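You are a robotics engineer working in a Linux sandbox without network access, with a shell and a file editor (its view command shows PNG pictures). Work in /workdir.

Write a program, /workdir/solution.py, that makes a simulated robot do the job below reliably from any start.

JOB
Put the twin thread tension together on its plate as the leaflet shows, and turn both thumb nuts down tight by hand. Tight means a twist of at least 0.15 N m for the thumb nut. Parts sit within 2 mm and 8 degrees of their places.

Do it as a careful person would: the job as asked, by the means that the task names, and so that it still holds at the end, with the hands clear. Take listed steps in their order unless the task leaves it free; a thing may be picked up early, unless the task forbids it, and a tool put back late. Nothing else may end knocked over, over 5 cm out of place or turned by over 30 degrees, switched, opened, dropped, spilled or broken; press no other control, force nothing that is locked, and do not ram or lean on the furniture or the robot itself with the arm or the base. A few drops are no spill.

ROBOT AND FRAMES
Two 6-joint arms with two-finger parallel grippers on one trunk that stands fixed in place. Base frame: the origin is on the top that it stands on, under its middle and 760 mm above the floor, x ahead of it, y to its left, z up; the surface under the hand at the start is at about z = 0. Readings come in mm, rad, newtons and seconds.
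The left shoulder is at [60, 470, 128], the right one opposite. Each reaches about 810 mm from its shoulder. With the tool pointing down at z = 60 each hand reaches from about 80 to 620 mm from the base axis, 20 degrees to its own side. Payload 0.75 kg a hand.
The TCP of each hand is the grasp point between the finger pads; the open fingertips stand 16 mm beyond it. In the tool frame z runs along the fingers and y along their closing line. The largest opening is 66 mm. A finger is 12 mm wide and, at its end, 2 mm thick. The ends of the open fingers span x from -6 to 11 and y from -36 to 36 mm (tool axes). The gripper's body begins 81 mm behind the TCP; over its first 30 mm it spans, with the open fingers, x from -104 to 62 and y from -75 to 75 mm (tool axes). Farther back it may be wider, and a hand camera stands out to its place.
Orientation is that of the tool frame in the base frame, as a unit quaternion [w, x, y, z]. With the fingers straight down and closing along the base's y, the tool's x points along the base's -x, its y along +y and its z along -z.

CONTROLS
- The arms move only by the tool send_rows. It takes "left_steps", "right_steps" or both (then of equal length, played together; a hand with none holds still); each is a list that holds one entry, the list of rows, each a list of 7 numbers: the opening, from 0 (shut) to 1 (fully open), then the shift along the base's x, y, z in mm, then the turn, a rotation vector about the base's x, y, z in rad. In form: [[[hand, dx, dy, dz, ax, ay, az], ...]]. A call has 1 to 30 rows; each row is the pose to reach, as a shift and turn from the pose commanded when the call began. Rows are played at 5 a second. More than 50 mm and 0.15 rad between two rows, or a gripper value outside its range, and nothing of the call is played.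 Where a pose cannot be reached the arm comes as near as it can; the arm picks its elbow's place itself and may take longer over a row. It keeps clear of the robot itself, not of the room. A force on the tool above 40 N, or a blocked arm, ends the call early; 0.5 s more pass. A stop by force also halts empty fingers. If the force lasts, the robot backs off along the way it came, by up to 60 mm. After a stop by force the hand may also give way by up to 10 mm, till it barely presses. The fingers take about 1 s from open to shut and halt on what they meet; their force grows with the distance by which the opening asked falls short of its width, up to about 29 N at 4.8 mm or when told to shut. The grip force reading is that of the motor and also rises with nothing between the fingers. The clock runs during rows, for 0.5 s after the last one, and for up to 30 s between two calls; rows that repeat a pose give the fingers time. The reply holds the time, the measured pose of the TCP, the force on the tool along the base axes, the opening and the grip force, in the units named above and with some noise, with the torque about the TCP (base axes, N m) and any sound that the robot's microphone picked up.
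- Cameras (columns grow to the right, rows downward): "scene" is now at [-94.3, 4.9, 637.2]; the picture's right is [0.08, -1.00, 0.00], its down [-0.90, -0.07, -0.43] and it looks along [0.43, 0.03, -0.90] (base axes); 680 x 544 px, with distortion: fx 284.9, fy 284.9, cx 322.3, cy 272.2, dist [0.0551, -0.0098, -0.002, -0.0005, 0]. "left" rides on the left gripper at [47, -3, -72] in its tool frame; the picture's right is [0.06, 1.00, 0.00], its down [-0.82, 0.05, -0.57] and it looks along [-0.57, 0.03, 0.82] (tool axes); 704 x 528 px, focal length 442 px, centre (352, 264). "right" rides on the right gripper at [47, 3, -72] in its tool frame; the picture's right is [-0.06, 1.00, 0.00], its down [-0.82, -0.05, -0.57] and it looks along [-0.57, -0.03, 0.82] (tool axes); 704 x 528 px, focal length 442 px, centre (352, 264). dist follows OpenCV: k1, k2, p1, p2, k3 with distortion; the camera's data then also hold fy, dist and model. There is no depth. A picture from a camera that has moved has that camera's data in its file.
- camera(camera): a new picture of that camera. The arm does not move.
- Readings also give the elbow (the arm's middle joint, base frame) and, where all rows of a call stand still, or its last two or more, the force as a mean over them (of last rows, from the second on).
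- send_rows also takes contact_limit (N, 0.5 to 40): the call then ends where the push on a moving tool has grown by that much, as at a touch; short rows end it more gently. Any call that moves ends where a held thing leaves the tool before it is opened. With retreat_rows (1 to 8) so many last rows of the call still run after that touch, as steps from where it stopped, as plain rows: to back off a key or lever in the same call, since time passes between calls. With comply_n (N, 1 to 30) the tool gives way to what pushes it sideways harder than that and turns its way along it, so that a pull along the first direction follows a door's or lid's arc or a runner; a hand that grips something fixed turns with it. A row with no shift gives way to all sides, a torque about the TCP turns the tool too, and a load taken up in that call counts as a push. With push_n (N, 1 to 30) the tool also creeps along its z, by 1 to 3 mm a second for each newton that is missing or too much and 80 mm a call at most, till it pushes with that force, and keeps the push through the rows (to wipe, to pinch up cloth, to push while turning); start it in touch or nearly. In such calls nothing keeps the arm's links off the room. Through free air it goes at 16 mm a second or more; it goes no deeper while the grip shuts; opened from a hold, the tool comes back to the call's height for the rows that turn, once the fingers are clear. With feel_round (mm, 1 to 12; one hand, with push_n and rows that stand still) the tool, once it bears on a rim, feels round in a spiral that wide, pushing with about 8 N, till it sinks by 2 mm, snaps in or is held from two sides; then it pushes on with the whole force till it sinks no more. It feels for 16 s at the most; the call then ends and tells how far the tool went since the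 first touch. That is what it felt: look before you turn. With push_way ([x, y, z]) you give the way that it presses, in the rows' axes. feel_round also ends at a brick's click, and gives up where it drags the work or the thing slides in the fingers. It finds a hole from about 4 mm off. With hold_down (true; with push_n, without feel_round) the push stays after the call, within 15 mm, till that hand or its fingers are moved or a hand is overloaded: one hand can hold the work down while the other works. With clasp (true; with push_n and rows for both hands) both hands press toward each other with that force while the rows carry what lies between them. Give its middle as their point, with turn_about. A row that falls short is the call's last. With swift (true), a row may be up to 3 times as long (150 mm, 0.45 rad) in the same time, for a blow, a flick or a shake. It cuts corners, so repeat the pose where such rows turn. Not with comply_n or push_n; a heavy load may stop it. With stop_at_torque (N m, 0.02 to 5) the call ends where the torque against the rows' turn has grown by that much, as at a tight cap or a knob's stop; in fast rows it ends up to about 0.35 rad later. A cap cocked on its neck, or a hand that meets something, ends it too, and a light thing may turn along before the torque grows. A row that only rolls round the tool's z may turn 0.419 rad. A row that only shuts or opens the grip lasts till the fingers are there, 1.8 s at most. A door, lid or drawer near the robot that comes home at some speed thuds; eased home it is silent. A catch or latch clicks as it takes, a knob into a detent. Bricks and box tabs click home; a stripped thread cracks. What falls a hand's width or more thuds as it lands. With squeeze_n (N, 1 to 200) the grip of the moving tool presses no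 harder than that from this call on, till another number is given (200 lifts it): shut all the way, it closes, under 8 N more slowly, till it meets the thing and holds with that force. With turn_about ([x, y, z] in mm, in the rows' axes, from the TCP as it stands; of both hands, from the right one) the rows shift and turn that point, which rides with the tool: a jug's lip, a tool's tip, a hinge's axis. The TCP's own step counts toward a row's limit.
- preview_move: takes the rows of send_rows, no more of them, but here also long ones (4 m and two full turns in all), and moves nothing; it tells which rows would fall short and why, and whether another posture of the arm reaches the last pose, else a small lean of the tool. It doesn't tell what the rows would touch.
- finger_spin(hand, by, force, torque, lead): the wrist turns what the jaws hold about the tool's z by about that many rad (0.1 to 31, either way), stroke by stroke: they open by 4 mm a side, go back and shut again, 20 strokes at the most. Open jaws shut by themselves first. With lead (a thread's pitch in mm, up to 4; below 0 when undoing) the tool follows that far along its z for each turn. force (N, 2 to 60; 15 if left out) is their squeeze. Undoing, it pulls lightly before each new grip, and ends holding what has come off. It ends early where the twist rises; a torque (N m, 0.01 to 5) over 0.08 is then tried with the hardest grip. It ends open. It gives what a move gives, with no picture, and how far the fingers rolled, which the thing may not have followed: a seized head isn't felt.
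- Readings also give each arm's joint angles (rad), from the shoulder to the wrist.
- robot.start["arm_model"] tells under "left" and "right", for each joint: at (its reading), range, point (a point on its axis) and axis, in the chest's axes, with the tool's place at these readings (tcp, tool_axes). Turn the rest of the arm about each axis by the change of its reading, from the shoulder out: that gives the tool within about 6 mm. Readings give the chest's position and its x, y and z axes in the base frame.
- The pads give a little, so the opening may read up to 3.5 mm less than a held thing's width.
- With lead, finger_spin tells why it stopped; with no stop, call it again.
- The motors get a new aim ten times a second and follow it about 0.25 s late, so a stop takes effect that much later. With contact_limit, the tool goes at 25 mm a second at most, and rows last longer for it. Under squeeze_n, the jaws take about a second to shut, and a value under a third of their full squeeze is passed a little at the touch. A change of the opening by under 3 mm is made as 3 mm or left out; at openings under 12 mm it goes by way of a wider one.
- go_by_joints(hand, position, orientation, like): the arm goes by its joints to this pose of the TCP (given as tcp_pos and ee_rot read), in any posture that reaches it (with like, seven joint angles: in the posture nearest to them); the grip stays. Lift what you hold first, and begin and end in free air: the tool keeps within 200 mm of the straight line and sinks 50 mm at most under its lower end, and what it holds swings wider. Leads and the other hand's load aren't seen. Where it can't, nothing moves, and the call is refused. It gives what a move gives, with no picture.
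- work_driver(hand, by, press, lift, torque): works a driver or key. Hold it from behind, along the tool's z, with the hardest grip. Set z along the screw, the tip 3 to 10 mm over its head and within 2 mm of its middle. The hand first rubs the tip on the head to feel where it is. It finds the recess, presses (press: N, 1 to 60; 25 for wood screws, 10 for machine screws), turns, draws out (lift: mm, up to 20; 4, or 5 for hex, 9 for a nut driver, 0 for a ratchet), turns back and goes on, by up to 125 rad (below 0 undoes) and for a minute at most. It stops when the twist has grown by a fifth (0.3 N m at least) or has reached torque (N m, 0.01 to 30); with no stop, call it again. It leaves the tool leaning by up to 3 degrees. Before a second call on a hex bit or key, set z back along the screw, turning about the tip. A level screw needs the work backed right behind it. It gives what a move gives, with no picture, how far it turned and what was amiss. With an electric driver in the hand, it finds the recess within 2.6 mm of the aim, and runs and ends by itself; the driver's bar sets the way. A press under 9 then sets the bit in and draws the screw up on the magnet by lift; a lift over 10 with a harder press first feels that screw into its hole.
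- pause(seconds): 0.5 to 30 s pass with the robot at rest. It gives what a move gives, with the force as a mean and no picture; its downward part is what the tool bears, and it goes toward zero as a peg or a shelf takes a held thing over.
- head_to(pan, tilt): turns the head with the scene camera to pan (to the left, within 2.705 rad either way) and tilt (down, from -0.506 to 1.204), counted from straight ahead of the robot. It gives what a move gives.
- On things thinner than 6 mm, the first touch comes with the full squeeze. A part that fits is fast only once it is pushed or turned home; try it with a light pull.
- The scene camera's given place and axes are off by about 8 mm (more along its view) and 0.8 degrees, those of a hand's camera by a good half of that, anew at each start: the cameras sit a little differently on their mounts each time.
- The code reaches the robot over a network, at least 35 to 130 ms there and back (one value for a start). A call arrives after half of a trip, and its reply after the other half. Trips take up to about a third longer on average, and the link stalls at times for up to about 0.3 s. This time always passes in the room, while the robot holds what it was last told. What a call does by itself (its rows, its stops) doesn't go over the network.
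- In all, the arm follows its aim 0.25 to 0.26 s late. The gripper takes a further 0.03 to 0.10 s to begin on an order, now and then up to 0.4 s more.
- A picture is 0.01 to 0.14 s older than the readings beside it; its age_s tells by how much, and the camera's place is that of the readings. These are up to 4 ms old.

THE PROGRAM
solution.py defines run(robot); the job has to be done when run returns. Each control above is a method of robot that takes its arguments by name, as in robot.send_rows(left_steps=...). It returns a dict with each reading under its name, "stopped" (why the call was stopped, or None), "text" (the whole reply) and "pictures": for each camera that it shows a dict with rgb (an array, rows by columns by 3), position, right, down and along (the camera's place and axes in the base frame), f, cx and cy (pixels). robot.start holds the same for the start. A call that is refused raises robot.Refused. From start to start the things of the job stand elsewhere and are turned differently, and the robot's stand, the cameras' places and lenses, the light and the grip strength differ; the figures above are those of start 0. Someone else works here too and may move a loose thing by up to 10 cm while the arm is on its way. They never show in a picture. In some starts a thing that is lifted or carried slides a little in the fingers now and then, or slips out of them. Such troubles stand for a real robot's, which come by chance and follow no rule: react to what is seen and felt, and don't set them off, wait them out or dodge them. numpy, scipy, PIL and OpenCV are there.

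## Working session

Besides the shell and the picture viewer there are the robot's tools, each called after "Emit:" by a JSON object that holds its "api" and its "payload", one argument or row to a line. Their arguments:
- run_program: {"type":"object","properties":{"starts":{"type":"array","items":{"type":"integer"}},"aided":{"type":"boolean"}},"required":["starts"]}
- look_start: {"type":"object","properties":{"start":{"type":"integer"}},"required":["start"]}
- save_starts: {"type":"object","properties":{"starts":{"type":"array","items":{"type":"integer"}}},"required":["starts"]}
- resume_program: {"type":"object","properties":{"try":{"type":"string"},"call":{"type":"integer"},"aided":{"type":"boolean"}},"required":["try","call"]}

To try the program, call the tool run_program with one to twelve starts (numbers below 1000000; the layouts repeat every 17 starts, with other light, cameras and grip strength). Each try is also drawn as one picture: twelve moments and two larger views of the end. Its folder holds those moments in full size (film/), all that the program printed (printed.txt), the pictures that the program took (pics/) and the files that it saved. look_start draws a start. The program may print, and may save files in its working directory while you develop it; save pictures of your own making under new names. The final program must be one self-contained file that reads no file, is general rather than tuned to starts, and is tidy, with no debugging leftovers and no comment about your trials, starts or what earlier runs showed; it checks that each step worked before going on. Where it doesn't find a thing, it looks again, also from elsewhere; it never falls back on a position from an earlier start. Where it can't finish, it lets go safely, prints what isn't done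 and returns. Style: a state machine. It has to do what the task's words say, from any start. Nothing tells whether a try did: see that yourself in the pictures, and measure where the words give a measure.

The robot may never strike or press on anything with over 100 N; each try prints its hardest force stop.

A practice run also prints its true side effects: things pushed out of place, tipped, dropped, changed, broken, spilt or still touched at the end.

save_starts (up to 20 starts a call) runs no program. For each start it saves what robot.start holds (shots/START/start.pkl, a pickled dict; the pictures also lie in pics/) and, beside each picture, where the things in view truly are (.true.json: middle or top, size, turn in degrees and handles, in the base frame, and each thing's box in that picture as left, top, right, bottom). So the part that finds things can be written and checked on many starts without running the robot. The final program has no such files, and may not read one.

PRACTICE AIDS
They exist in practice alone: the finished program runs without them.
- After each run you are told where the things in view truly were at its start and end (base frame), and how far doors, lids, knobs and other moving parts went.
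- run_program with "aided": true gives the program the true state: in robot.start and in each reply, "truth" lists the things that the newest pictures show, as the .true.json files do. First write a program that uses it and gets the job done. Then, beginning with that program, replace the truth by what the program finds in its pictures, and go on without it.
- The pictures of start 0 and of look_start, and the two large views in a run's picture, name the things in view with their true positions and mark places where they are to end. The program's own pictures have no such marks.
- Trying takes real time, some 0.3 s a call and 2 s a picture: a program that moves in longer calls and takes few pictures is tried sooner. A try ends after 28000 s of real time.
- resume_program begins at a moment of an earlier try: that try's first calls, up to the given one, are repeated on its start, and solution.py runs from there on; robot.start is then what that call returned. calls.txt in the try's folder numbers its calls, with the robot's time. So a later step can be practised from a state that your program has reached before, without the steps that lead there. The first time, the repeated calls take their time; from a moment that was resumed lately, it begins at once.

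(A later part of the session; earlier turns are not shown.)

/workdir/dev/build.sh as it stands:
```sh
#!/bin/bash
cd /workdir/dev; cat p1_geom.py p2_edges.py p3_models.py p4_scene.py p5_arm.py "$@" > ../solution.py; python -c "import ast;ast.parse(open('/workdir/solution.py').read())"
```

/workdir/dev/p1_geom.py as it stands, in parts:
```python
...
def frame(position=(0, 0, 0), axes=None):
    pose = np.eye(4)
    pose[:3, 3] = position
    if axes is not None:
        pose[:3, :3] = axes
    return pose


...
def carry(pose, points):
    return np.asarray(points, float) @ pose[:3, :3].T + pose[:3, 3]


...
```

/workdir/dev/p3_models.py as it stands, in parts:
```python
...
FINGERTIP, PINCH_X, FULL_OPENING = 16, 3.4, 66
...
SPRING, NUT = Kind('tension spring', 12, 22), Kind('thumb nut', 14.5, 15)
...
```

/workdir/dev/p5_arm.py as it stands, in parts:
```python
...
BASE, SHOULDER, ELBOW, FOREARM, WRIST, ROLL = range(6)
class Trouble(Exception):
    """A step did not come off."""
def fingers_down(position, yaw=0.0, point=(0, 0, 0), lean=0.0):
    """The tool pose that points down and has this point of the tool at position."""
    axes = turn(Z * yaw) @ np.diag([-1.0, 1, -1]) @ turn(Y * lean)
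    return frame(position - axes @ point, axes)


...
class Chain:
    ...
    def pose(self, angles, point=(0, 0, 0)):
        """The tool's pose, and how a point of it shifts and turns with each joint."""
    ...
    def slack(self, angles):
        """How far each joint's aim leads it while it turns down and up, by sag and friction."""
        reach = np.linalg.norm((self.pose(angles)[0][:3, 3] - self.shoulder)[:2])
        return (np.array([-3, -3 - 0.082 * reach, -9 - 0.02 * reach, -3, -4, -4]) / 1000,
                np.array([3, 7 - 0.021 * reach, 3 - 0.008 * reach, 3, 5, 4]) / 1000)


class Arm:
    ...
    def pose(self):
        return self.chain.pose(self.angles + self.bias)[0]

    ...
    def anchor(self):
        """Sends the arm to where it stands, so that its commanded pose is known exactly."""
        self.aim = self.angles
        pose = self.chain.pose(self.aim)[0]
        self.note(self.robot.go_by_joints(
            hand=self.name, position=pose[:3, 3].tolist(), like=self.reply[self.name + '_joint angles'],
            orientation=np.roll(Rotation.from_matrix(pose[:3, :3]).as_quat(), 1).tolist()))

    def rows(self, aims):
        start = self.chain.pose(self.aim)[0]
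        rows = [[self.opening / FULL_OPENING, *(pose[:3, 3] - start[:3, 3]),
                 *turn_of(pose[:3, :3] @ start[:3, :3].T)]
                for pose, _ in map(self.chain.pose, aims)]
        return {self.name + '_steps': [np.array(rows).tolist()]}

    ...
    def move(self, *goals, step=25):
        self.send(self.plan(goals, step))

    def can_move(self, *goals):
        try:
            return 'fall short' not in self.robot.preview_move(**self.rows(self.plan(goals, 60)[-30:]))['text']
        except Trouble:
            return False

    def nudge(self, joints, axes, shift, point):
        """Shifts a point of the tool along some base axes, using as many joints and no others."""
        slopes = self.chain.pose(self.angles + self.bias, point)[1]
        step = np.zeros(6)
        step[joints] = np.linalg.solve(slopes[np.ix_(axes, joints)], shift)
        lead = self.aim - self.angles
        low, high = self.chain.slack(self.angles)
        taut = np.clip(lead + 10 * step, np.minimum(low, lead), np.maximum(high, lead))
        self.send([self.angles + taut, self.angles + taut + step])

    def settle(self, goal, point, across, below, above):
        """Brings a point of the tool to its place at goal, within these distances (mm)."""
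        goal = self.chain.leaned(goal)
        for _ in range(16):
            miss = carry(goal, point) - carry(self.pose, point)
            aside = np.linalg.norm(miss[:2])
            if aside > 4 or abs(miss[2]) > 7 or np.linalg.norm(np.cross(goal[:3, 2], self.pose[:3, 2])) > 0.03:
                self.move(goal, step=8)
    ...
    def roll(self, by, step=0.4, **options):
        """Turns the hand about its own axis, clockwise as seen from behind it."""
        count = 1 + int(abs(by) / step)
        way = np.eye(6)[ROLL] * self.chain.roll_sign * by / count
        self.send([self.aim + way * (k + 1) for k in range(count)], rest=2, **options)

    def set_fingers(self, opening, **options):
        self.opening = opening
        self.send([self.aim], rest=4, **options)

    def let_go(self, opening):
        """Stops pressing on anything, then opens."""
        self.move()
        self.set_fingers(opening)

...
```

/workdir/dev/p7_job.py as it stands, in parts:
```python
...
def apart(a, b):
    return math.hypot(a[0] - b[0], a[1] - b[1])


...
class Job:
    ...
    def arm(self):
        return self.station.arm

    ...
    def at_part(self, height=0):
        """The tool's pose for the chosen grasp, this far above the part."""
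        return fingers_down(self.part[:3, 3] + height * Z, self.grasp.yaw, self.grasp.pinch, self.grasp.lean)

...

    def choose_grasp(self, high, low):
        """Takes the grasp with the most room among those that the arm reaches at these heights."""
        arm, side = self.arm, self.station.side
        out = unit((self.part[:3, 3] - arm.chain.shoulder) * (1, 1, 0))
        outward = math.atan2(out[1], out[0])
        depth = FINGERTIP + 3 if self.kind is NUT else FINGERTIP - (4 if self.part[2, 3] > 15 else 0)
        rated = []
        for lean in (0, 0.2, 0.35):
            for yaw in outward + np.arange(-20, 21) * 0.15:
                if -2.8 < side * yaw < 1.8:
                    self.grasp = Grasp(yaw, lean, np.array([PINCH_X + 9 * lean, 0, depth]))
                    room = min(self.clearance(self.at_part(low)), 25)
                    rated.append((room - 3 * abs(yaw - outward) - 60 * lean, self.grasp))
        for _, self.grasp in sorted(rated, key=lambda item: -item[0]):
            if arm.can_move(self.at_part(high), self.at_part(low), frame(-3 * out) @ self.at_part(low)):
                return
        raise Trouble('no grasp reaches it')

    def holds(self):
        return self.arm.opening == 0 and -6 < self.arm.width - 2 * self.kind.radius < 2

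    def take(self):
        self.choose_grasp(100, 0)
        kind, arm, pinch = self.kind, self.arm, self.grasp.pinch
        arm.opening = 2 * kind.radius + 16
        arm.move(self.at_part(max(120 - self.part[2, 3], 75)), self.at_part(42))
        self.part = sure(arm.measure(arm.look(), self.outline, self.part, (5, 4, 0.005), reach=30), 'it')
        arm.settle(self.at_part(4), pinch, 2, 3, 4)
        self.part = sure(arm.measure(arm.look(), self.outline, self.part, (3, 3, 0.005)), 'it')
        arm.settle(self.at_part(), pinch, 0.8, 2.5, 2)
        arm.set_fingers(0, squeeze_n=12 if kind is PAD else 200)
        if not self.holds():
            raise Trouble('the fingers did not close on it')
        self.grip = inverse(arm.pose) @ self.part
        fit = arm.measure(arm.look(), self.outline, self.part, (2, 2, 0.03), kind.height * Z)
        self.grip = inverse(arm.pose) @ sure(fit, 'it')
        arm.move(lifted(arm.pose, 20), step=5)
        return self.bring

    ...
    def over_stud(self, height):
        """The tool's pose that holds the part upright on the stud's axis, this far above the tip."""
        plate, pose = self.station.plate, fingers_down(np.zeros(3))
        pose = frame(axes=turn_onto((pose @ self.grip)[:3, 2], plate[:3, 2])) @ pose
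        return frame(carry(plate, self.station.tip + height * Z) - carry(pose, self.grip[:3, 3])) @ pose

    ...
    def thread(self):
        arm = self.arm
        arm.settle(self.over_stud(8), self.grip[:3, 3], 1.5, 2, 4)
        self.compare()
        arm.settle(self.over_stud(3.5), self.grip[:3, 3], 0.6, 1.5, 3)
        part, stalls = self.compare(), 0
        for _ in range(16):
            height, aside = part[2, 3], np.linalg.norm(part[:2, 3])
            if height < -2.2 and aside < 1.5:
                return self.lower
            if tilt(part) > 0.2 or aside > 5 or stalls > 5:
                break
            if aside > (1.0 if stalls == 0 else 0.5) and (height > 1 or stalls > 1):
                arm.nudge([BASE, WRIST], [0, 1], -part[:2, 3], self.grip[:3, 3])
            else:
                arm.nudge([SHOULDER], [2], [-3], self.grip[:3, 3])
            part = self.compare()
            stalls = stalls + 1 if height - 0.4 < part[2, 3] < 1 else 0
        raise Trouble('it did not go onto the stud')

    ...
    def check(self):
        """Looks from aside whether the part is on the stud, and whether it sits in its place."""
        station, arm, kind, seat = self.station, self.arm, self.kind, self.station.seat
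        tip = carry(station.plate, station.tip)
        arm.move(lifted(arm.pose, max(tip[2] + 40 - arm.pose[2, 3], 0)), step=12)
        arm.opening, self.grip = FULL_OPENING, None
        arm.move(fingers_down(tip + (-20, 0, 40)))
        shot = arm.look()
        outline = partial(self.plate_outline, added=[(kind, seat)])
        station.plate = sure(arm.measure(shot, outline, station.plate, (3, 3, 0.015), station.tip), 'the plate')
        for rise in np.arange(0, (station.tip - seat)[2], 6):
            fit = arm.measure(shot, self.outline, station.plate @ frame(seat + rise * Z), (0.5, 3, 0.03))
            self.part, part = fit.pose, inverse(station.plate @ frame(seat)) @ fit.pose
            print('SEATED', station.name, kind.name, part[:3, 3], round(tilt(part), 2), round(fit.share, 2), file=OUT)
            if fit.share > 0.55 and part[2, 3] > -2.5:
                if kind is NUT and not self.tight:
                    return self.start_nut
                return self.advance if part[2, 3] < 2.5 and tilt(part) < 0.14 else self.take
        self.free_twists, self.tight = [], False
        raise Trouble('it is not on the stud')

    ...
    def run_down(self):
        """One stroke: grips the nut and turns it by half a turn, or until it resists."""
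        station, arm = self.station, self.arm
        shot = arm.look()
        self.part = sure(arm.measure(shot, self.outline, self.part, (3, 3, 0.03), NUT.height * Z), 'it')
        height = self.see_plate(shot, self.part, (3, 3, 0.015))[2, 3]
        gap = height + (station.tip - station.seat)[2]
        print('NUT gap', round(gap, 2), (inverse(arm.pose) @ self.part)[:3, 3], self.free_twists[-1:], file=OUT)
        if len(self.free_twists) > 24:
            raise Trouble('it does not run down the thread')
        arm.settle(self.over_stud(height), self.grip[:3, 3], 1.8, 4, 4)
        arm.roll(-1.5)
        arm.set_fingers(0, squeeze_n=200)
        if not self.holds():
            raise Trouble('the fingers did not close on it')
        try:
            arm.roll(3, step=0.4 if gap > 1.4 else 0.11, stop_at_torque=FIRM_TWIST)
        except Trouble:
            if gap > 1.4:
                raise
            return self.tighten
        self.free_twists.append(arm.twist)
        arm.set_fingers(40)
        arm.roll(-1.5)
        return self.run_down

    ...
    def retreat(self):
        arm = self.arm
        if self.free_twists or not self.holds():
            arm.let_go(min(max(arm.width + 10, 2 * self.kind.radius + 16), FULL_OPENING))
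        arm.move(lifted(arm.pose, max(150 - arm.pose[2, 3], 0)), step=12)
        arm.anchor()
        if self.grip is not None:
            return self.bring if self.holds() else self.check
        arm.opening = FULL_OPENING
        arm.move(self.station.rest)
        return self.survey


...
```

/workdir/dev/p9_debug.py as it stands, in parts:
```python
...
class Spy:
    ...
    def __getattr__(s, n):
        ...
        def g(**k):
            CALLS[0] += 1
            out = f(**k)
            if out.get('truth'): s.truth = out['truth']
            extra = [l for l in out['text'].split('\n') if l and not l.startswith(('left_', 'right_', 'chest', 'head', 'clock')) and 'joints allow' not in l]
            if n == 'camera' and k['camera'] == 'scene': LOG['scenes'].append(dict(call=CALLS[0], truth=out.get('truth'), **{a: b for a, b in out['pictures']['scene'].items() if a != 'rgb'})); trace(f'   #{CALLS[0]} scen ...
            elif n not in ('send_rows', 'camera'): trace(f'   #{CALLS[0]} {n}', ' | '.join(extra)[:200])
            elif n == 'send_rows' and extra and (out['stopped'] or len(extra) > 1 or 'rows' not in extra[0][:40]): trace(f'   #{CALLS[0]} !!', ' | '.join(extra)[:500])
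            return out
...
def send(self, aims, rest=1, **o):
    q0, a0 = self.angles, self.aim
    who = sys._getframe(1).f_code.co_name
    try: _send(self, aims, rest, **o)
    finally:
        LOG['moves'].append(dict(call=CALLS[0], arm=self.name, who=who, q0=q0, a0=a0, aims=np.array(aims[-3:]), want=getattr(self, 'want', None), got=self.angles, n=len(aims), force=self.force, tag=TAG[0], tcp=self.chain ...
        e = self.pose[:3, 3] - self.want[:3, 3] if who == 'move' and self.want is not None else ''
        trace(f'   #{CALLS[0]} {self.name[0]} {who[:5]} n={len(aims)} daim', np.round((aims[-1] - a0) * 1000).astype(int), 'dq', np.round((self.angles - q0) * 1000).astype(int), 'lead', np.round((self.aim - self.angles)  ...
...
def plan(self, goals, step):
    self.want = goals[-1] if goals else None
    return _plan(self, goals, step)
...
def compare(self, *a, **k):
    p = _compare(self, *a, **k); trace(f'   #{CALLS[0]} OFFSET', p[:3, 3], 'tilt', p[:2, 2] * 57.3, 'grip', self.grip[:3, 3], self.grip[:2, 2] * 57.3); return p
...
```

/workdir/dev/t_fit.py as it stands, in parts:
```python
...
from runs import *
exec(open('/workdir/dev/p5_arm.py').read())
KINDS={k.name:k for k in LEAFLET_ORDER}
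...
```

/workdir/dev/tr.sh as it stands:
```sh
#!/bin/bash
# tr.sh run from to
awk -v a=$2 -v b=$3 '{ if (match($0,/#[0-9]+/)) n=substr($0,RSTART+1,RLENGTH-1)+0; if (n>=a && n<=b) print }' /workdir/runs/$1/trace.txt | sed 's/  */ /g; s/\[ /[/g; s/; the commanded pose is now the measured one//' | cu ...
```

```bash
cd /workdir; dev/tr.sh 016_start4 418 486 200
```

```text
 #418 scene
== #418 right thumb nut seek_on_table t=438.3
 #419 preview_move every row is in reach
 #420 r move n=8 daim [-179 136 129 6 -252 -560] dq [-174 118 126 -1 -243 -551] lead [-7 -9 5 9 -6 -13] at [255.8 -392.3 137.7] F [0. 0.5 6. ] w 66.0 err [0.86 -0.08 -1.28]
 #421 fit outline 0.99/67 at [244.64 -401.54 -0.67] moved [-7.13 -8.08 -0.67] tilt [0.03 0. ]
== #421 right thumb nut take t=669.4
 #422 preview_move every row is in reach
 #423 r move n=6 daim [-25 104 212 0 -316 0] dq [-33 105 212 4 -324 -9] lead [1 -9 5 5 1 -4] at [249.6 -400.9 58.8] F [1.3 0. 5.7] w 45.0 err [1.81 -0.56 -1.57]
 #424 fit outline 0.84/68 at [244.82 -399.97 -1.25] moved [0.18 1.57 -0.58] tilt [-0.01 0.01]
 #425 r move n=6 daim [13 117 65 0 -182 15] dq [6 116 64 4 -181 2] lead [8 -8 5 1 0 9] at [249.5 -399.1 20.5] F [1.8 -0.8 5.9] w 45.0 err [1.49 -0.32 -1.28]
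 #426 fit outline 0.89/65 at [245.08 -399.54 -1.5 ] moved [0.26 0.43 -0.25] tilt [0.03 0.02]
 #427 r nudge n=2 daim [0 26 0 0 0 0] dq [5 26 1 -2 -2 12] lead [3 -8 4 3 2 -4] at [246.6 -399.4 15.1] F [-1.2 -1.6 7.1] w 45.0 err 
 #428 r nudge n=2 daim [2 0 0 0 -17 0] dq [6 0 0 -6 -1 4] lead [0 -8 4 9 -14 -8] at [246.6 -399.1 15.1] F [-4.6 -5.5 17.1] w 44.5 err 
 #429 r nudge n=2 daim [4 0 0 0 -11 0] dq [1 0 1 -1 -2 -7] lead [3 -8 3 10 -22 -1] at [246.8 -398.9 15. ] F [-7.6 -6.6 25.6] w 44.4 err 
 #430 r nudge n=2 daim [1 0 0 0 -9 0] dq [0 -1 0 0 0 -6] lead [4 -7 3 10 -32 5] at [246.7 -399. 15.1] F [-10.3 -9.8 32.9] w 44.2 err 
 #431 !! stops so far: 1, the hardest at 45 N | stopped in row 3 (right hand): the force on the tool passed its limit at 45 N (the readings are from after the stop)
 #431 r nudge n=2 daim [1 0 0 0 -10 0] dq [1 -2 1 -4 -3 -8] lead [0 0 0 0 0 0] at [247.2 -399.2 15.3] F [-1.2 -2.9 6.1] w 44.9 err 
#431 right thumb nut: the right arm was stopped: stopped in row 3 (right hand): the force on the tool passed its limit at 45 N (the readings are from after the stop)
== #431 right thumb nut retreat t=680.7
 #432 !! stops so far: 1, the hardest at 45 N
 #432 r move n=1 daim [0 0 0 0 0 0] dq [2 -2 1 -3 -1 5] lead [-2 2 -1 3 1 -5] at [247.1 -399.3 15.3] F [-1.2 -2.3 1.7] w 44.9 err 
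 #433 !! stops so far: 1, the hardest at 45 N
 #433 r set_f n=1 daim [0 0 0 0 0 0] dq [-7 0 -1 6 2 -8] lead [5 2 0 -3 -1 3] at [247.3 -399.8 15.5] F [2.1 -0.3 0.2] w 54.9 err 
 #434 !! stops so far: 1, the hardest at 45 N
 #434 r move n=13 daim [-2 -307 -304 8 583 -11] dq [2 -286 -296 7 576 -7] lead [1 -19 -8 -2 5 -1] at [248.1 -398.1 151.5] F [1.1 -0.6 -7.9] w 54.9 err [0.8 1.7 1.47]
 #435 go_by_joints stops so far: 1, the hardest at 45 N
 #436 !! stops so far: 1, the hardest at 45 N
 #436 r move n=6 daim [196 -101 -122 -2 181 577] dq [191 -82 -106 -1 178 567] lead [4 -17 -17 -1 5 9] at [219.5 -371. 199.2] F [2. -0.9 -7.6] w 65.8 err [-0.55 -0.98 -0.81]
== #436 right thumb nut survey t=689.9
 #437 scene
== #437 right thumb nut seek_on_table t=689.9
 #438 preview_move every row is in reach
 #439 !! stops so far: 1, the hardest at 45 N
 #439 r move n=8 daim [-176 138 141 6 -253 -568] dq [-168 116 122 0 -242 -550] lead [-4 5 2 5 -6 -9] at [254.8 -390.3 139.8] F [0.8 0.6 6. ] w 65.8 err [-0.11 -0.12 0.79]
 #440 fit outline 0.97/66 at [244.64 -401.39 -0.73] moved [-7.12 -9.93 -0.73] tilt [-0.05 0.03]
== #440 right thumb nut take t=692.8
 #441 preview_move every row is in reach
 #442 !! stops so far: 1, the hardest at 45 N
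 #442 r move n=6 daim [-33 102 214 0 -316 0] dq [-36 101 215 4 -316 -10] lead [-2 5 2 1 -5 1] at [247.8 -400.1 60.8] F [0.4 2. 6.2] w 44.9 err [-0.07 0.09 0.58]
 #443 fit outline 0.88/69 at [244.71 -400.19 -1.26] moved [0.06 1.2 -0.53] tilt [-0.08 0.02]
 #444 !! stops so far: 1, the hardest at 45 N
 #444 r move n=6 daim [12 117 66 -6 -182 13] dq [1 120 65 2 -185 -4] lead [8 2 2 -7 -3 18] at [248.6 -399.3 21.8] F [1.9 -0.4 5.9] w 44.9 err [0.71 -0.29 0.03]
 #445 fit outline 0.87/63 at [245.15 -399.39 -1.55] moved [0.45 0.8 -0.29] tilt [-0.03 0.02]
 #446 !! stops so far: 1, the hardest at 45 N
 #446 r nudge n=2 daim [0 23 0 0 0 0] dq [3 19 3 -4 -3 12] lead [6 6 0 -3 0 6] at [246.2 -400.2 17.4] F [1.7 1.1 6.6] w 44.9 err 
 #447 !! stops so far: 1, the hardest at 45 N
 #447 r nudge n=2 daim [6 0 0 0 -18 0] dq [12 4 1 -4 -11 7] lead [-1 2 -2 1 -7 -1] at [246.6 -398.1 16.3] F [-1.2 -2.2 5. ] w 44.9 err 
 #448 !! stops so far: 1, the hardest at 45 N
 #448 r nudge n=2 daim [-5 0 0 0 -8 0] dq [-7 2 -1 1 -10 -4] lead [1 -1 -1 1 -5 3] at [249. -398.7 16. ] F [0.6 -0.6 4.4] w 44.9 err 
 #449 !! stops so far: 1, the hardest at 45 N
 #449 r nudge n=2 daim [5 0 0 0 12 0] dq [1 -2 2 4 4 -6] lead [6 1 -3 -3 3 9] at [247.6 -398.4 16. ] F [-1.2 0.1 1.9] w 44.9 err 
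 #450 !! stops so far: 1, the hardest at 45 N
 #450 r nudge n=2 daim [-3 0 0 0 -11 0] dq [2 2 -1 -4 -5 5] lead [1 -1 -2 1 -4 4] at [248.6 -398.1 15.8] F [-0.4 -1.2 5.8] w 44.9 err 
 #451 !! stops so far: 1, the hardest at 45 N
 #451 r set_f n=1 daim [0 0 0 0 0 0] dq [-1 -1 1 6 -1 -5] lead [2 0 -3 -5 -3 9] at [248.3 -397.6 15.8] F [-1.6 0.8 2.8] w 27.4 err 
 #452 fit outline 0.94/50 at [245.16 -398.96 -1.85] moved [0.01 0.43 -0.3 ] tilt [0.29 0.77]
 #453 !! stops so far: 1, the hardest at 45 N
 #453 r move n=6 daim [0 -86 -41 2 105 -4] dq [1 -62 -30 -2 98 3] lead [1 -24 -14 -1 4 2] at [247.5 -398.1 34.8] F [0.6 -1.5 -8.9] w 27.4 err [-0.77 -0.48 -0.99]
== #453 right thumb nut bring t=708.6
 #454 !! stops so far: 1, the hardest at 45 N
 #454 r move n=21 daim [758 866 -1530 -8 671 1123] dq [759 841 -1515 -11 660 1123] lead [1 1 -28 2 15 2] at [283.1 -7.9 133.3] F [-7.9 -17.3 -4.2] w 27.4 err [-0.16 0.04 -0.13]
 #455 fit outline 0.94/52 at [279.92 -8.03 116. ] moved [-0.06 0.02 0.4 ] tilt [-0.43 0.36]
 #455 fit plate_outline 0.96/98 at [278.26 24.96 -1.52] moved [-0.47 -1.05 -0.33] tilt [0.37 0.96]
 #455 OFFSET [-0.19 1.04 28.57] tilt [-0.81 -0.57] grip [3.4 -0.16 17.24] [-0.24 0.34]
== #455 right thumb nut thread t=713.6
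 #456 !! stops so far: 1, the hardest at 45 N
 #456 r move n=4 daim [-9 11 68 9 -61 -10] dq [-5 14 45 8 -49 -4] lead [-2 -2 -5 3 3 -4] at [284. -8.8 112.4] F [1. 3.8 5.4] w 27.4 err [0.5 0.31 -0.28]
 #457 fit outline 0.87/49 at [280.43 -8.97 95.31] moved [-0.12 0.05 0.14] tilt [0.45 0.58]
 #457 fit plate_outline 0.92/86 at [278.04 25.49 -1.59] moved [-0.22 0.53 -0.07] tilt [0.41 0.97]
 #457 OFFSET [0.56 -0.14 7.91] tilt [0.03 -0.4 ] grip [3.52 -0.11 17.1 ] [-0.42 0.22]
 #458 !! stops so far: 1, the hardest at 45 N
 #458 r nudge n=2 daim [0 9 0 0 0 0] dq [1 12 2 -1 1 1] lead [-3 -6 -7 3 2 -5] at [283.4 -9.5 105.6] F [-3.6 -7.2 0.3] w 27.4 err 
 #459 !! stops so far: 1, the hardest at 45 N
 #459 r nudge n=2 daim [0 -44 0 0 0 0] dq [-1 -6 3 3 -3 -1] lead [-2 -44 -10 1 5 -4] at [283.3 -9.5 107.5] F [8. 15.6 0.3] w 27.4 err 
 #460 !! stops so far: 1, the hardest at 45 N
 #460 r nudge n=2 daim [6 0 0 0 -13 0] dq [1 -1 -2 1 1 -1] lead [3 -44 -8 0 -9 -3] at [282.8 -8.9 108.4] F [0. -0.5 -3.9] w 27.4 err 
 #461 !! stops so far: 1, the hardest at 45 N
 #461 r nudge n=2 daim [-6 0 0 0 -2 0] dq [-2 1 -5 1 -3 -2] lead [-2 -45 -3 -1 -8 -1] at [284.2 -7.7 109.1] F [4. 8.9 -1.2] w 27.4 err 
 #462 !! stops so far: 1, the hardest at 45 N
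 #462 r nudge n=2 daim [6 0 0 0 19 0] dq [1 -1 1 -2 4 -1] lead [3 -44 -4 1 7 0] at [283.6 -8.5 109.4] F [7.8 15.9 0. ] w 27.4 err 
 #463 fit outline 0.87/49 at [280.06 -8.78 92.34] moved [0.01 -0.01 0.01] tilt [0.67 0.86]
 #463 fit plate_outline 0.95/87 at [278.01 25.35 -1.39] moved [-0.02 -0.14 0.2 ] tilt [0.42 1.03]
 #463 OFFSET [0.23 0.16 4.71] tilt [0.24 -0.18] grip [3.51 -0.12 17.09] [-0.41 0.27]
 #464 !! stops so far: 1, the hardest at 45 N
 #464 r nudge n=2 daim [0 46 0 0 0 0] dq [1 4 4 1 3 -2] lead [2 -2 -9 0 4 1] at [282.4 -9.8 106. ] F [1.7 3.9 5.5] w 27.4 err 
 #465 fit outline 0.94/50 at [278.83 -10.29 88.85] moved [0.07 -0.02 -0.05] tilt [0.86 1.48]
 #465 fit plate_outline 0.97/90 at [277.92 25.3 -1.56] moved [-0.09 -0.05 -0.17] tilt [0.23 1. ]
 #465 OFFSET [-0.7 -1.16 1.38] tilt [0.64 0.46] grip [3.44 -0.13 17.15] [-0.26 0.32]
 #466 !! stops so far: 1, the hardest at 45 N
 #466 r nudge n=2 daim [-3 0 0 0 -14 0] dq [0 4 1 -1 -8 0] lead [-1 -6 -10 1 -2 1] at [282.9 -8.7 103.5] F [-8.6 -17.6 -2.7] w 27.4 err 
 #467 fit outline 0.88/50 at [279.18 -9.13 86.62] moved [-0.18 0.03 0.18] tilt [1.03 1.29]
 #467 fit plate_outline 0.94/88 at [278.17 25.55 -1.55] moved [0.24 0.24 0.01] tilt [0.12 0.95]
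 #467 OFFSET [-0.38 -0.15 -0.82] tilt [0.92 0.31] grip [3.62 -0.11 16.97] [-0.55 0.24]
 #468 !! stops so far: 1, the hardest at 45 N
 #468 r nudge n=2 daim [0 8 0 0 0 0] dq [-2 3 -2 0 -1 0] lead [1 -1 -8 1 -2 1] at [284. -8.6 102.7] F [-0.6 -0.9 5.4] w 27.4 err 
 #469 fit outline 0.91/49 at [280.39 -9.06 85.68] moved [0.12 -0.03 -0.13] tilt [0.88 1.38]
 #469 fit plate_outline 0.94/80 at [278.13 25.41 -1.45] moved [-0.04 -0.14 0.1 ] tilt [0.17 1. ]
 #469 OFFSET [0.84 -0.02 -1.88] tilt [0.72 0.36] grip [3.5 -0.14 17.1 ] [-0.4 0.33]
 #470 !! stops so far: 1, the hardest at 45 N
 #470 r nudge n=2 daim [0 6 0 0 0 0] dq [0 3 0 0 2 0] lead [0 2 -7 1 -3 1] at [283.8 -8.9 101.3] F [-7.9 -16.7 2.5] w 27.4 err 
 #471 fit outline 0.88/50 at [280.02 -9.38 84.52] moved [-0.13 0.06 0.31] tilt [0.36 1.12]
 #471 fit plate_outline 0.94/83 at [278.02 25.37 -1.64] moved [-0.11 -0.04 -0.19] tilt [0.17 1.04]
 #471 OFFSET [0.56 -0.34 -2.88] tilt [0.19 0.08] grip [3.63 -0.08 16.78] [0.24 -0.15]
== #471 right thumb nut lower t=733.1
== #471 right thumb nut start_nut t=733.1
 #472 !! stops so far: 1, the hardest at 45 N
 #472 r move n=1 daim [0 -6 0 0 0 0] dq [0 2 -4 1 4 0] lead [1 -6 -4 0 -8 1] at [283.8 -8.9 101.3] F [-0.6 -0.5 9.2] w 27.4 err 
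 #473 !! stops so far: 1, the hardest at 45 N
 #473 r set_f n=1 daim [0 0 0 0 0 0] dq [0 0 -1 2 1 -1] lead [1 -6 -3 -2 -9 2] at [283.6 -8.9 101.3] F [0.8 3.6 1.7] w 44.4 err 
== #473 right thumb nut run_down t=737.7
 #474 fit outline 0.83/65 at [279.71 -9.63 84.94] moved [-0.31 -0.25 0.42] tilt [0.67 0.72]
 #474 fit plate_outline 0.96/80 at [277.96 25.34 -1.55] moved [-0.06 -0.03 0.09] tilt [0.18 1.05]
NUT gap 6.03 [3.68 -0.31 16.39] [0.06]
 #475 !! stops so far: 1, the hardest at 45 N
 #475 r nudge n=2 daim [9 0 0 0 21 0] dq [6 0 2 1 6 0] lead [4 -6 -5 -3 6 2] at [280.1 -8.9 100.9] F [3.5 4.6 3.9] w 44.4 err 
 #476 !! stops so far: 1, the hardest at 45 N
 #476 r roll n=4 daim [0 0 0 0 0 -1500] dq [3 0 1 -3 4 -1493] lead [2 -6 -6 0 2 -5] at [279. -9.6 100.5] F [-3.3 -6.3 0.5] w 44.4 err 
 #477 !! stops so far: 1, the hardest at 45 N
 #477 r set_f n=1 daim [0 0 0 0 0 0] dq [0 1 1 -1 1 -6] lead [2 -8 -7 1 2 1] at [279.3 -10.1 99.6] F [-4.7 -9.9 -0.9] w 27.0 err 
 #478 !! stops so far: 1, the hardest at 45 N
 #478 r roll n=8 daim [0 0 0 0 0 3000] dq [2 2 -3 0 -12 2996] lead [0 -10 -3 1 13 5] at [279.7 -6.9 99.4] F [0.6 -0.8 -1.4] w 26.8 err 
 #479 !! stops so far: 1, the hardest at 45 N
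 #479 r set_f n=1 daim [0 0 0 0 0 0] dq [0 1 -1 -1 11 3] lead [0 -11 -2 2 2 2] at [279. -8.7 99.4] F [-0.3 -1.2 0.3] w 39.8 err 
 #480 !! stops so far: 1, the hardest at 45 N
 #480 r roll n=4 daim [0 0 0 0 0 -1500] dq [0 0 2 1 1 -1491] lead [0 -11 -4 1 1 -7] at [278.5 -9.2 99. ] F [1.7 2.6 3.5] w 39.8 err 
== #480 right thumb nut run_down t=750.0
 #481 fit outline 0.86/69 at [280. -8.99 84.28] moved [0.28 0.64 -0.66] tilt [0.51 0.67]
 #481 fit plate_outline 0.99/115 at [277.99 25.73 -1.6 ] moved [0.02 0.4 -0.05] tilt [0.2 1.01]
NUT gap 5.46 [-1.81 0.81 14.7 ] [np.float64(0.07241818120012239)]
 #482 !! stops so far: 1, the hardest at 45 N
 #482 r roll n=4 daim [0 0 0 0 0 -1500] dq [0 0 2 3 -2 -1504] lead [0 -11 -6 -2 3 -3] at [278. -9.1 98.3] F [0.1 0.3 2.2] w 39.8 err 
 #483 !! stops so far: 1, the hardest at 45 N
 #483 r set_f n=1 daim [0 0 0 0 0 0] dq [-2 0 0 -6 2 -1] lead [2 -11 -5 4 1 -2] at [279.7 -10.3 98.2] F [-3.1 -9.5 -0.5] w 26.8 err 
 #484 !! stops so far: 1, the hardest at 45 N
 #484 r roll n=8 daim [0 0 0 0 0 3000] dq [1 3 -4 5 -11 2989] lead [1 -14 -1 0 12 9] at [279.8 -6.9 97.8] F [-2.4 -4.9 -0.5] w 26.7 err 
 #485 !! stops so far: 1, the hardest at 45 N
 #485 r set_f n=1 daim [0 0 0 0 0 0] dq [0 0 1 0 0 3] lead [1 -14 -2 0 12 6] at [279.7 -6.9 97.7] F [0.3 3.3 1.1] w 39.8 err 
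 #486 !! stops so far: 1, the hardest at 45 N
 #486 r roll n=4 daim [0 0 0 0 0 -1500] dq [1 -1 2 -2 10 -1492] lead [1 -13 -4 2 2 -2] at [278.9 -9.3 97.6] F [-1.1 -2.7 -0.1] w 39.8 err 
== #486 right thumb nut run_down t=762.0
```

```bash
cd /workdir; grep -n "==\|^#" runs/016_start12/trace.txt | grep -i "nut" | head -30 | cut -c1-150
```

```text
547:== #326 left thumb nut survey t=423.8
549:== #327 left thumb nut seek_on_table t=423.8
553:== #330 left thumb nut take t=486.6
566:#341 left thumb nut: the left arm was stopped: stopped in row 3 (left hand): the force on the tool passed its limit at 46 N (the readings are from
567:== #341 left thumb nut retreat t=499.8
577:== #346 left thumb nut survey t=511.2
579:== #347 left thumb nut seek_on_table t=511.2
584:== #350 left thumb nut take t=516.3
603:== #361 left thumb nut bring t=529.6
609:== #363 left thumb nut thread t=534.7
664:== #388 left thumb nut lower t=567.1
665:== #388 left thumb nut start_nut t=567.1
670:== #390 left thumb nut run_down t=571.1
686:== #397 left thumb nut run_down t=583.5
700:== #403 left thumb nut run_down t=595.1
702:#404 left thumb nut: it is not where it was expected
703:== #404 left thumb nut retreat t=595.1
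711:== #408 left thumb nut check t=601.1
721:#411 left thumb nut: it is not on the stud
722:== #411 left thumb nut retreat t=603.8
732:== #416 left thumb nut survey t=615.0
734:== #417 left thumb nut seek_on_table t=615.0
739:== #420 left thumb nut take t=620.1
758:== #431 left thumb nut bring t=635.2
764:== #433 left thumb nut thread t=641.5
797:== #447 left thumb nut lower t=658.9
798:== #447 left thumb nut start_nut t=658.9
803:== #449 left thumb nut run_down t=662.6
823:== #458 left thumb nut run_down t=677.5
839:== #465 left thumb nut run_down t=689.7
```

```bash
cd /workdir; dev/tr.sh 016_start12 384 411 200 | grep -v "stops so far"; echo; dev/tr.sh 016_start4 540 566 200 | grep -v "stops so far"
```

```text
 #384 fit outline 0.82/47 at [261.54 -38.24 91.15] moved [-0.05 -0. 0.15] tilt [1.1 -1.18]
 #384 fit plate_outline 0.91/90 at [259.16 -71.77 -2.26] moved [0.23 0.67 -0.31] tilt [0.72 -1.07]
 #384 OFFSET [0.59 -0.72 4.39] tilt [0.38 -0.11] grip [3.58 0.08 16.92] [-0.45 -0.39]
 #385 l nudge n=2 daim [0 47 0 0 0 0] dq [0 3 7 3 -14 0] lead [0 -2 -9 -1 8 2] at [265.3 -39.9 104. ] F [-2.1 6. 0.5] w 27.0 err 
 #386 fit outline 0.82/47 at [261.51 -39.62 87.17] moved [0. -0.01 0. ] tilt [1.24 -0.86]
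 #386 fit plate_outline 0.89/83 at [259.14 -73.4 -1.3 ] moved [-0.02 -1.64 0.96] tilt [0.77 -0.75]
 #386 OFFSET [0.61 -1.04 -0.36] tilt [0.48 -0.1 ] grip [3.57 0.07 16.92] [-0.48 -0.31]
 #387 l nudge n=2 daim [0 5 0 0 0 0] dq [-1 8 -3 0 10 -1] lead [0 -5 -6 -2 -2 3] at [265. -38.3 100.5] F [2.9 -8.4 12.7] w 27.0 err 
 #388 fit outline 0.80/46 at [260.91 -37.88 84.06] moved [-0.2 -0.09 0.4 ] tilt [1.03 -1.05]
 #388 fit plate_outline 0.88/77 at [259.06 -72.74 -2.28] moved [-0.08 0.66 -0.98] tilt [0.88 -0.91]
 #388 OFFSET [-0.02 0.24 -2.61] tilt [0.16 -0.13] grip [3.78 -0. 16.52] [0.07 0.31]
== #388 left thumb nut lower t=567.1
== #388 left thumb nut start_nut t=567.1
 #389 l move n=1 daim [0 0 0 0 0 0] dq [0 0 0 0 0 0] lead [0 -5 -6 -2 -2 3] at [265. -38.3 100.5] F [2.9 -6.9 11.6] w 27.0 err 
 #390 l set_f n=1 daim [0 0 0 0 0 0] dq [0 5 -1 -4 0 1] lead [0 -10 -5 3 -3 2] at [265.5 -38. 97.9] F [-5.9 14.6 -0.9] w 44.3 err 
== #390 left thumb nut run_down t=571.1
 #391 fit outline 0.83/66 at [260.8 -37.67 83.98] moved [-0.1 0.2 -0.07] tilt [0.99 -0.83]
 #391 fit plate_outline 0.87/62 at [259.03 -72.35 -2.47] moved [-0.03 0.39 -0.19] tilt [0.8 -1.05]
NUT gap 6.02 [4.46 -0.13 14. ] [0.06]
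 #392 l move n=2 daim [10 -60 34 2 -21 13] dq [5 -14 18 6 -13 5] lead [5 -57 10 -1 -11 10] at [261.7 -38.7 100.1] F [10. -26.1 3.2] w 44.3 err [0.75 -0.45 -0.9 ]
 #393 l roll n=4 daim [0 0 0 0 0 1500] dq [3 -7 12 -2 -10 1503] lead [2 -49 -2 1 -1 7] at [260.3 -38.9 100.5] F [2.3 -6.7 -3.8] w 44.3 err 
 #394 l set_f n=1 daim [0 0 0 0 0 0] dq [-1 -3 4 -1 -3 5] lead [3 -46 -6 1 2 1] at [260.7 -38.7 100.8] F [3. -7.1 0.3] w 27.0 err 
 #395 l roll n=8 daim [0 0 0 0 0 -3000] dq [1 -2 -4 1 2 -2996] lead [2 -44 -2 1 0 -2] at [260.3 -39.4 103.1] F [5.6 -12.8 -0.6] w 27.0 err 
 #396 l set_f n=1 daim [0 0 0 0 0 0] dq [0 -1 0 0 0 -1] lead [2 -44 -2 1 0 -1] at [260.2 -39.3 103.4] F [5.4 -14.3 1.8] w 40.0 err 
 #397 l roll n=4 daim [0 0 0 0 0 1500] dq [0 -1 0 2 2 1499] lead [2 -43 -3 -1 -2 0] at [259.9 -39. 103.9] F [7.1 -18.6 3.2] w 40.0 err 
== #397 left thumb nut run_down t=583.5
 #398 fit outline 0.76/49 at [260.35 -40.69 86.1 ] moved [-0.45 -3.02 2.12] tilt [-1.34 -9.21]
 #398 fit plate_outline 0.83/92 at [259.33 -72.5 -2.13] moved [0.29 -0.15 0.34] tilt [0.36 -0.98]
NUT gap 7.88 [-0.76 -1.84 17.73] [np.float64(0.007901340684074703)]
 #399 l roll n=4 daim [0 0 0 0 0 1500] dq [1 -2 3 -2 -1 1500] lead [1 -40 -6 1 0 0] at [259.7 -38.8 104.3] F [8. -17.4 1.7] w 40.0 err 
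 #400 l set_f n=1 daim [0 0 0 0 0 0] dq [0 1 -2 0 1 0] lead [1 -41 -4 1 -2 0] at [259.7 -38.9 104.6] F [5.4 -13.6 0.4] w 27.7 err 
 #401 l roll n=8 daim [0 0 0 0 0 -3000] dq [0 -1 -1 0 1 -3000] lead [1 -40 -3 1 -3 0] at [259.6 -38.8 105.3] F [5.5 -11.9 1.1] w 27.7 err 
 #402 l set_f n=1 daim [0 0 0 0 0 0] dq [0 -3 4 1 -4 0] lead [1 -37 -7 0 1 0] at [259.5 -38.9 105.6] F [3.8 -8.6 0. ] w 40.0 err 
 #403 l roll n=4 daim [0 0 0 0 0 1500] dq [1 -1 1 0 -6 1496] lead [0 -36 -9 0 7 4] at [259.3 -40. 105.6] F [7.1 -19. 2.6] w 40.0 err 
== #403 left thumb nut run_down t=595.1
 #404 fit outline 0.27/17 at [260.04 -39.93 81.75] moved [-0.31 0.77 -4.35] tilt [-5.55 -8.77]
#404 left thumb nut: it is not where it was expected
== #404 left thumb nut retreat t=595.1
 #405 l move n=1 daim [0 0 0 0 -2 0] dq [0 -1 2 0 -1 0] lead [0 -35 -11 0 6 4] at [259.2 -39.8 105.6] F [7.1 -16.1 2.6] w 40.0 err 
 #406 l set_f n=1 daim [0 0 0 0 0 0] dq [0 -1 0 -1 5 0] lead [0 -34 -11 1 1 4] at [259.1 -38.8 106.2] F [0.6 0. -2.5] w 49.7 err 
 #407 l move n=5 daim [0 52 -198 1 170 1] dq [0 23 -190 5 164 3] lead [0 -5 -20 -2 7 3] at [258.6 -39.5 150.1] F [-9.3 23.4 -7.4] w 49.7 err [-0.48 -0.65 0.13]
== #408 left thumb nut check t=601.1
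 #409 l move n=2 daim [0 -2 0 0 0 0] dq [0 9 -8 -1 7 0] lead [-1 -13 2 2 -7 0] at [258.4 -38.7 144.4] F [-7.9 21.5 -6. ] w 49.7 err [-0.09 0.11 -2.43]
 #410 l move n=3 daim [38 -119 209 -16 -150 39] dq [32 -79 208 -10 -154 33] lead [5 -53 3 -3 -2 6] at [241.7 -38.9 125.4] F [9.5 -25. 3.5] w 65.9 err [1.27 -0.86 -1.48]
 #411 fit plate_outline 0.99/201 at [259.35 -72.28 -1.98] moved [0.02 0.22 0.15] tilt [0.41 -0.89]
 #411 fit outline 0.26/20 at [260.31 -37.5 74.68] moved [-0.2 0.03 -3.68] tilt [-1.11 -0.27]
SEATED left thumb nut [-0.17 -0.03 -3.68] 0.03 0.26
 #411 fit outline 0.17/10 at [260.43 -37.54 82.57] moved [-0.13 0.08 -1.79] tilt [0.45 -0.57]
SEATED left thumb nut [-0.12 0.05 4.2 ] 0.01 0.17
#411 left thumb nut: it is not on the stud
== #411 left thumb nut retreat t=603.8

 #540 r set_f n=1 daim [0 0 0 0 0 0] dq [-1 0 0 0 0 -4] lead [2 -43 -3 1 -1 -1] at [279.8 -8.4 99.7] F [7.8 13.9 -0.2] w 27.6 err 
 #541 r roll n=28 daim [0 0 0 0 0 3000] dq [0 -2 4 0 -2 2997] lead [2 -41 -7 1 2 2] at [279.8 -8.9 99.4] F [5. 8.4 0.1] w 27.6 err 
 #542 r set_f n=1 daim [0 0 0 0 0 0] dq [0 0 -1 0 1 0] lead [2 -41 -6 1 1 2] at [279.6 -8.8 99.8] F [2.5 7.1 -1.6] w 39.6 err 
 #543 r roll n=4 daim [0 0 0 0 0 -1500] dq [0 -2 2 1 -2 -1496] lead [2 -39 -8 -1 3 -3] at [279.4 -8.6 100.4] F [4.9 11.3 -0.2] w 39.6 err 
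== #543 right thumb nut run_down t=869.8
 #544 fit outline 0.82/69 at [279.89 -9.11 79.67] moved [-0.01 -0.08 -0.34] tilt [0.75 0.65]
 #544 fit plate_outline 0.99/103 at [278.09 25.58 -1.58] moved [0.14 -0.18 0.05] tilt [0.2 1.06]
NUT gap 0.8 [-0.53 -0.2 20.78] [np.float64(0.07924395214745164)]
 #545 r roll n=4 daim [0 0 0 0 0 -1500] dq [0 -1 0 -1 4 -1499] lead [2 -38 -8 1 -1 -4] at [279.3 -9.4 101.2] F [-0.8 -2.9 -5.4] w 39.6 err 
 #546 r set_f n=1 daim [0 0 0 0 0 0] dq [-1 0 -1 0 1 -4] lead [3 -38 -6 1 -2 0] at [279.8 -9.5 101.4] F [2.2 3.1 0.2] w 27.3 err 
 #547 r roll n=28 daim [0 0 0 0 0 3000] dq [2 0 0 -2 -8 2997] lead [0 -38 -7 3 6 3] at [279.9 -7.9 101.2] F [3.7 5.2 0.5] w 27.0 err 
 #548 r set_f n=1 daim [0 0 0 0 0 0] dq [-1 0 -1 3 2 2] lead [1 -38 -6 1 3 1] at [279.7 -8.1 101.5] F [3.5 6.6 -0.7] w 40.0 err 
 #549 r roll n=4 daim [0 0 0 0 0 -1500] dq [1 -2 3 1 2 -1497] lead [1 -35 -10 -1 1 -1] at [278.7 -9. 101.7] F [0.3 -1. -3.6] w 40.0 err 
== #549 right thumb nut run_down t=884.6
 #550 fit outline 0.81/65 at [280.1 -9.16 78.86] moved [0.22 -0.05 -0.81] tilt [0.45 0.51]
 #550 fit plate_outline 0.98/110 at [278.38 25.62 -1.89] moved [0.28 0.04 -0.32] tilt [0.11 0.99]
NUT gap 0.34 [-1.44 0.17 22.89] [np.float64(0.06890705484433446)]
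 #551 r nudge n=2 daim [0 43 0 0 0 0] dq [0 15 -5 -1 5 0] lead [1 -8 -5 0 -4 -2] at [278.7 -9.2 95.4] F [-3.9 -7.6 0. ] w 40.0 err 
 #552 r roll n=4 daim [0 0 0 0 0 -1500] dq [0 1 2 -2 -6 -1494] lead [1 -8 -6 2 2 -7] at [279.3 -8.7 94.4] F [3.4 5.6 5. ] w 40.0 err 
 #553 r set_f n=1 daim [0 0 0 0 0 0] dq [-2 -1 3 1 0 -10] lead [3 -7 -10 1 3 3] at [279.7 -9.7 94.1] F [-2.9 -6.4 0.2] w 26.8 err 
 #554 r roll n=28 daim [0 0 0 0 0 3000] dq [1 4 -5 1 -1 2438] lead [0 0 0 0 0 0] at [279.5 -8.2 93.8] F [2.3 4.8 1.2] w 26.8 err 
== #554 right thumb nut tighten t=895.8
 #555 r roll n=1 daim [0 0 0 0 0 15] dq [-1 0 -1 2 0 -8] lead [1 0 1 -2 0 23] at [279.5 -8.1 93.8] F [3.7 8. 3.6] w 26.7 err 
TWIST -0.002 0.28 2.058419746678101
 #556 r roll n=1 daim [0 0 0 0 0 15] dq [0 0 0 0 0 0] lead [1 0 1 -2 0 38] at [279.5 -8.1 93.8] F [-2. -7.2 -3.2] w 26.7 err 
TWIST 0.112 0.28 2.0584197466773704
 #557 r roll n=1 daim [0 0 0 0 0 15] dq [1 0 0 -2 0 13] lead [0 0 0 0 0 41] at [279.5 -8.2 93.9] F [-4.7 -10.8 -6. ] w 26.7 err 
TWIST 0.211 0.28 2.071023736591936
 #558 r roll n=1 daim [0 0 0 0 0 15] dq [0 0 0 0 0 11] lead [0 0 0 0 0 45] at [279.4 -8.1 93.8] F [1.8 4.8 2.3] w 26.7 err 
TWIST 0.219 0.28 2.081985413933502
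 #559 r roll n=1 daim [0 0 0 0 0 15] dq [2 -1 2 -4 -3 21] lead [-2 1 -2 4 3 38] at [279.4 -8. 93.8] F [2.6 5. 2.9] w 26.7 err 
TWIST 0.23 0.28 2.1032269966021806
 #560 r roll n=1 daim [0 0 0 0 0 15] dq [0 0 0 0 0 9] lead [-2 1 -2 4 3 44] at [279.4 -8. 93.8] F [2.1 4. 1.7] w 26.7 err 
TWIST 0.25 0.28 2.1121600920783106
 #561 r roll n=1 daim [0 0 0 0 0 15] dq [0 0 -1 0 0 13] lead [-2 1 -1 4 2 46] at [279.4 -7.9 93.8] F [2.2 4.1 1.6] w 26.7 err 
TWIST 0.3 0.28 2.125637633675152
 #562 r move n=1 daim [0 -5 0 -1 0 -42] dq [0 0 0 0 0 0] lead [-2 -4 -1 3 2 4] at [279.4 -7.9 93.8] F [3.5 6.8 2.2] w 26.7 err 
 #563 r set_f n=1 daim [0 0 0 0 0 0] dq [-1 1 -2 4 3 -18] lead [-1 -5 1 -1 -1 22] at [279. -7.8 93.9] F [-0.4 -1.8 -1. ] w 39.8 err 
== #563 right thumb nut check t=907.3
 #564 r move n=4 daim [0 -55 -106 1 106 -22] dq [0 -25 -112 -1 111 -19] lead [-1 -35 7 1 -6 19] at [280.7 -4.8 140.3] F [-1.1 -2.1 -6.9] w 39.8 err [1.61 3. 13.17]
 #565 r move n=12 daim [36 -57 116 10 -74 -950] dq [25 -50 92 31 -58 -956] lead [9 -42 32 -20 -22 25] at [259.9 -4.7 138.3] F [8. 17.2 2.5] w 65.7 err [0.23 4.08 11.21]
 #566 fit plate_outline 0.99/209 at [278.82 26.49 -1.18] moved [0.45 0.88 0.71] tilt [0.03 0.8 ]
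 #566 fit outline 0.79/66 at [280.15 -8.45 79.14] moved [0.16 -0.08 0.02] tilt [0.96 0.43]
SEATED right thumb nut [0.16 -0.09 0.02] 0.02 0.79
== #566 right thumb nut advance t=912.2
```

```bash
cd /workdir; cp dev/p5_arm.py dev/old/p5_arm_016.py; cp dev/p7_job.py dev/old/p7_job_016.py
python - <<'E'
import re
p='/workdir/dev/p5_arm.py'; s=open(p).read()
s=s.replace("""self.rows(self.plan(goals, 60)[-30:]))['text']""","""self.rows(self.plan(goals, 15)[-30:]))['text']""")
s=s.replace("""        lead = self.aim - self.angles
        low, high = self.chain.slack(self.angles)
        taut = np.clip(lead + 10 * step, np.minimum(low, lead), np.maximum(high, lead))
        self.send([self.angles + taut, self.angles + taut + step])
""","""        low, high = self.chain.slack(self.angles)
        margin = 0.008 + 0.4 * (high - low)
        lead = np.clip(self.aim - self.angles, low - margin, high + margin)
        taut = np.clip(lead + 10 * step, np.minimum(low, lead), np.maximum(high, lead))
        self.send([self.angles + taut, self.angles + taut + step])

    def ease(self, weight):
        \"\"\"Takes the strain off the joints, leaving the shoulder a weight from -1 (light) to 1.\"\"\"
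        low, high = self.chain.slack(self.angles)
        self.send([self.angles + (low + high + weight * np.eye(6)[SHOULDER] * (high - low)) / 2], rest=0)
""")
s=s.replace("""        self.move()
        self.set_fingers(opening)""","""        self.ease(0)
        self.set_fingers(opening)""")
open(p,'w').write(s)

p='/workdir/dev/p7_job.py'; s=open(p).read()
s=s.replace("""        depth = FINGERTIP + 3 if self.kind is NUT else FINGERTIP - (4 if self.part[2, 3] > 15 else 0)
""","""        depth = FINGERTIP + self.tips_over_foot()
""")
s=s.replace("""        for _, self.grasp in sorted(rated, key=lambda item: -item[0]):
            if arm.can_move(self.at_part(high), self.at_part(low), frame(-3 * out) @ self.at_part(low)):
                return
        raise Trouble('no grasp reaches it')
""","""        for margin in (8, 2):
            nearer = frame(-margin * out)
            for _, self.grasp in sorted(rated, key=lambda item: -item[0]):
                above, below = self.at_part(high), self.at_part(low)
                if arm.can_move(above, below, nearer @ below, nearer @ above):
                    return
        raise Trouble('no grasp reaches it')
""")
s=s.replace("""    def choose_grasp(self, high, low):""","""    def tips_over_foot(self):
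        \"\"\"How far above the part's underside the fingertips take it.\"\"\"
        if self.kind is NUT:
            return 4.5
        return -4 if self.part[2, 3] > 15 else 0

    def choose_grasp(self, high, low):""")
s=s.replace("""        arm.settle(self.at_part(), pinch, 0.8, 2.5, 2)
""","""        if self.tips_over_foot() == 0:
            arm.settle(self.at_part(4), pinch, 1, 2, 4)
            arm.settle(self.at_part(), pinch, 4, 3, 0.8)
        else:
            arm.settle(self.at_part(), pinch, 1.3 if kind is NUT else 0.8, 2.5, 2)
""")
s=s.replace("""        arm.settle(self.over_stud(8), self.grip[:3, 3], 1.5, 2, 4)
        self.compare()
        arm.settle(self.over_stud(3.5), self.grip[:3, 3], 0.6, 1.5, 3)
        part, stalls = self.compare(), 0
        for _ in range(16):""","""        arm.settle(self.over_stud(7), self.grip[:3, 3], 1.5, 4, 4)
        part, stalls = self.compare(), 0
        for _ in range(26):""")
s=s.replace("""arm.nudge([SHOULDER], [2], [-3], self.grip[:3, 3])""","""arm.nudge([SHOULDER], [2], [min(3.5 - height, -3)], self.grip[:3, 3])""")
s=s.replace("""        arm.opening, self.grip = FULL_OPENING, None
        arm.move(fingers_down(tip + (-20, 0, 40)))""","""        arm.opening, self.grip = FULL_OPENING, None
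        if kind is NUT:
            arm.anchor()
        arm.move(fingers_down(tip + (-20, 0, 40)))""")
s=s.replace("for rise in np.arange(0, (station.tip - seat)[2], 6):","for rise in np.arange(-1, (station.tip - seat)[2], 6):")
s=s.replace("part[2, 3] > -2.5:","part[2, 3] > -1.6:")
s=s.replace("""        arm.settle(self.over_stud(height), self.grip[:3, 3], 1.8, 4, 4)
        arm.roll(-1.5)""","""        arm.settle(self.over_stud(height), self.grip[:3, 3], 1.8, 5, 3.5)
        arm.ease(0.6 if gap > 4.5 else 0.2)
        arm.roll(-1.5)""")
s=s.replace("""        if self.grip is not None:
            return self.bring if self.holds() else self.check
        arm.opening = FULL_OPENING""","""        if self.grip is not None and self.holds():
            return self.bring
        if apart(arm.pose[:, 3], carry(self.station.plate, self.station.tip)) < 30 and self.grip is not None:
            return self.check
        arm.opening, self.grip = FULL_OPENING, None""")
open(p,'w').write(s)
p='/workdir/dev/p9_debug.py'; s=open(p).read()
s=s.replace("and 'joints allow' not in l]","and 'joints allow' not in l and not l.startswith('stops so far')]")
s=s.replace("and (out['stopped'] or len(extra) > 1 or 'rows' not in extra[0][:40])","")
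open(p,'w').write(s)
E
dev/build.sh p7_job.py p9_debug.py; grep -n "!!" runs/016_start10/trace.txt | head -3; sed -n 1,5p runs/016_start10/calls.txt | cut -c1-200
```

```text
690:   #415 !! stopped in row 28 (left hand): the torque grew by the amount asked; the commanded pose is now the measured one
881:   #541 !! stopped in row 21 (right hand): the torque grew by the amount asked; the commanded pose is now the measured one
1 1.3 s head_to
2 2.2 s go_by_joints
3 5.2 s send_rows
4 5.2 s camera
5 6.5 s go_by_joints
```

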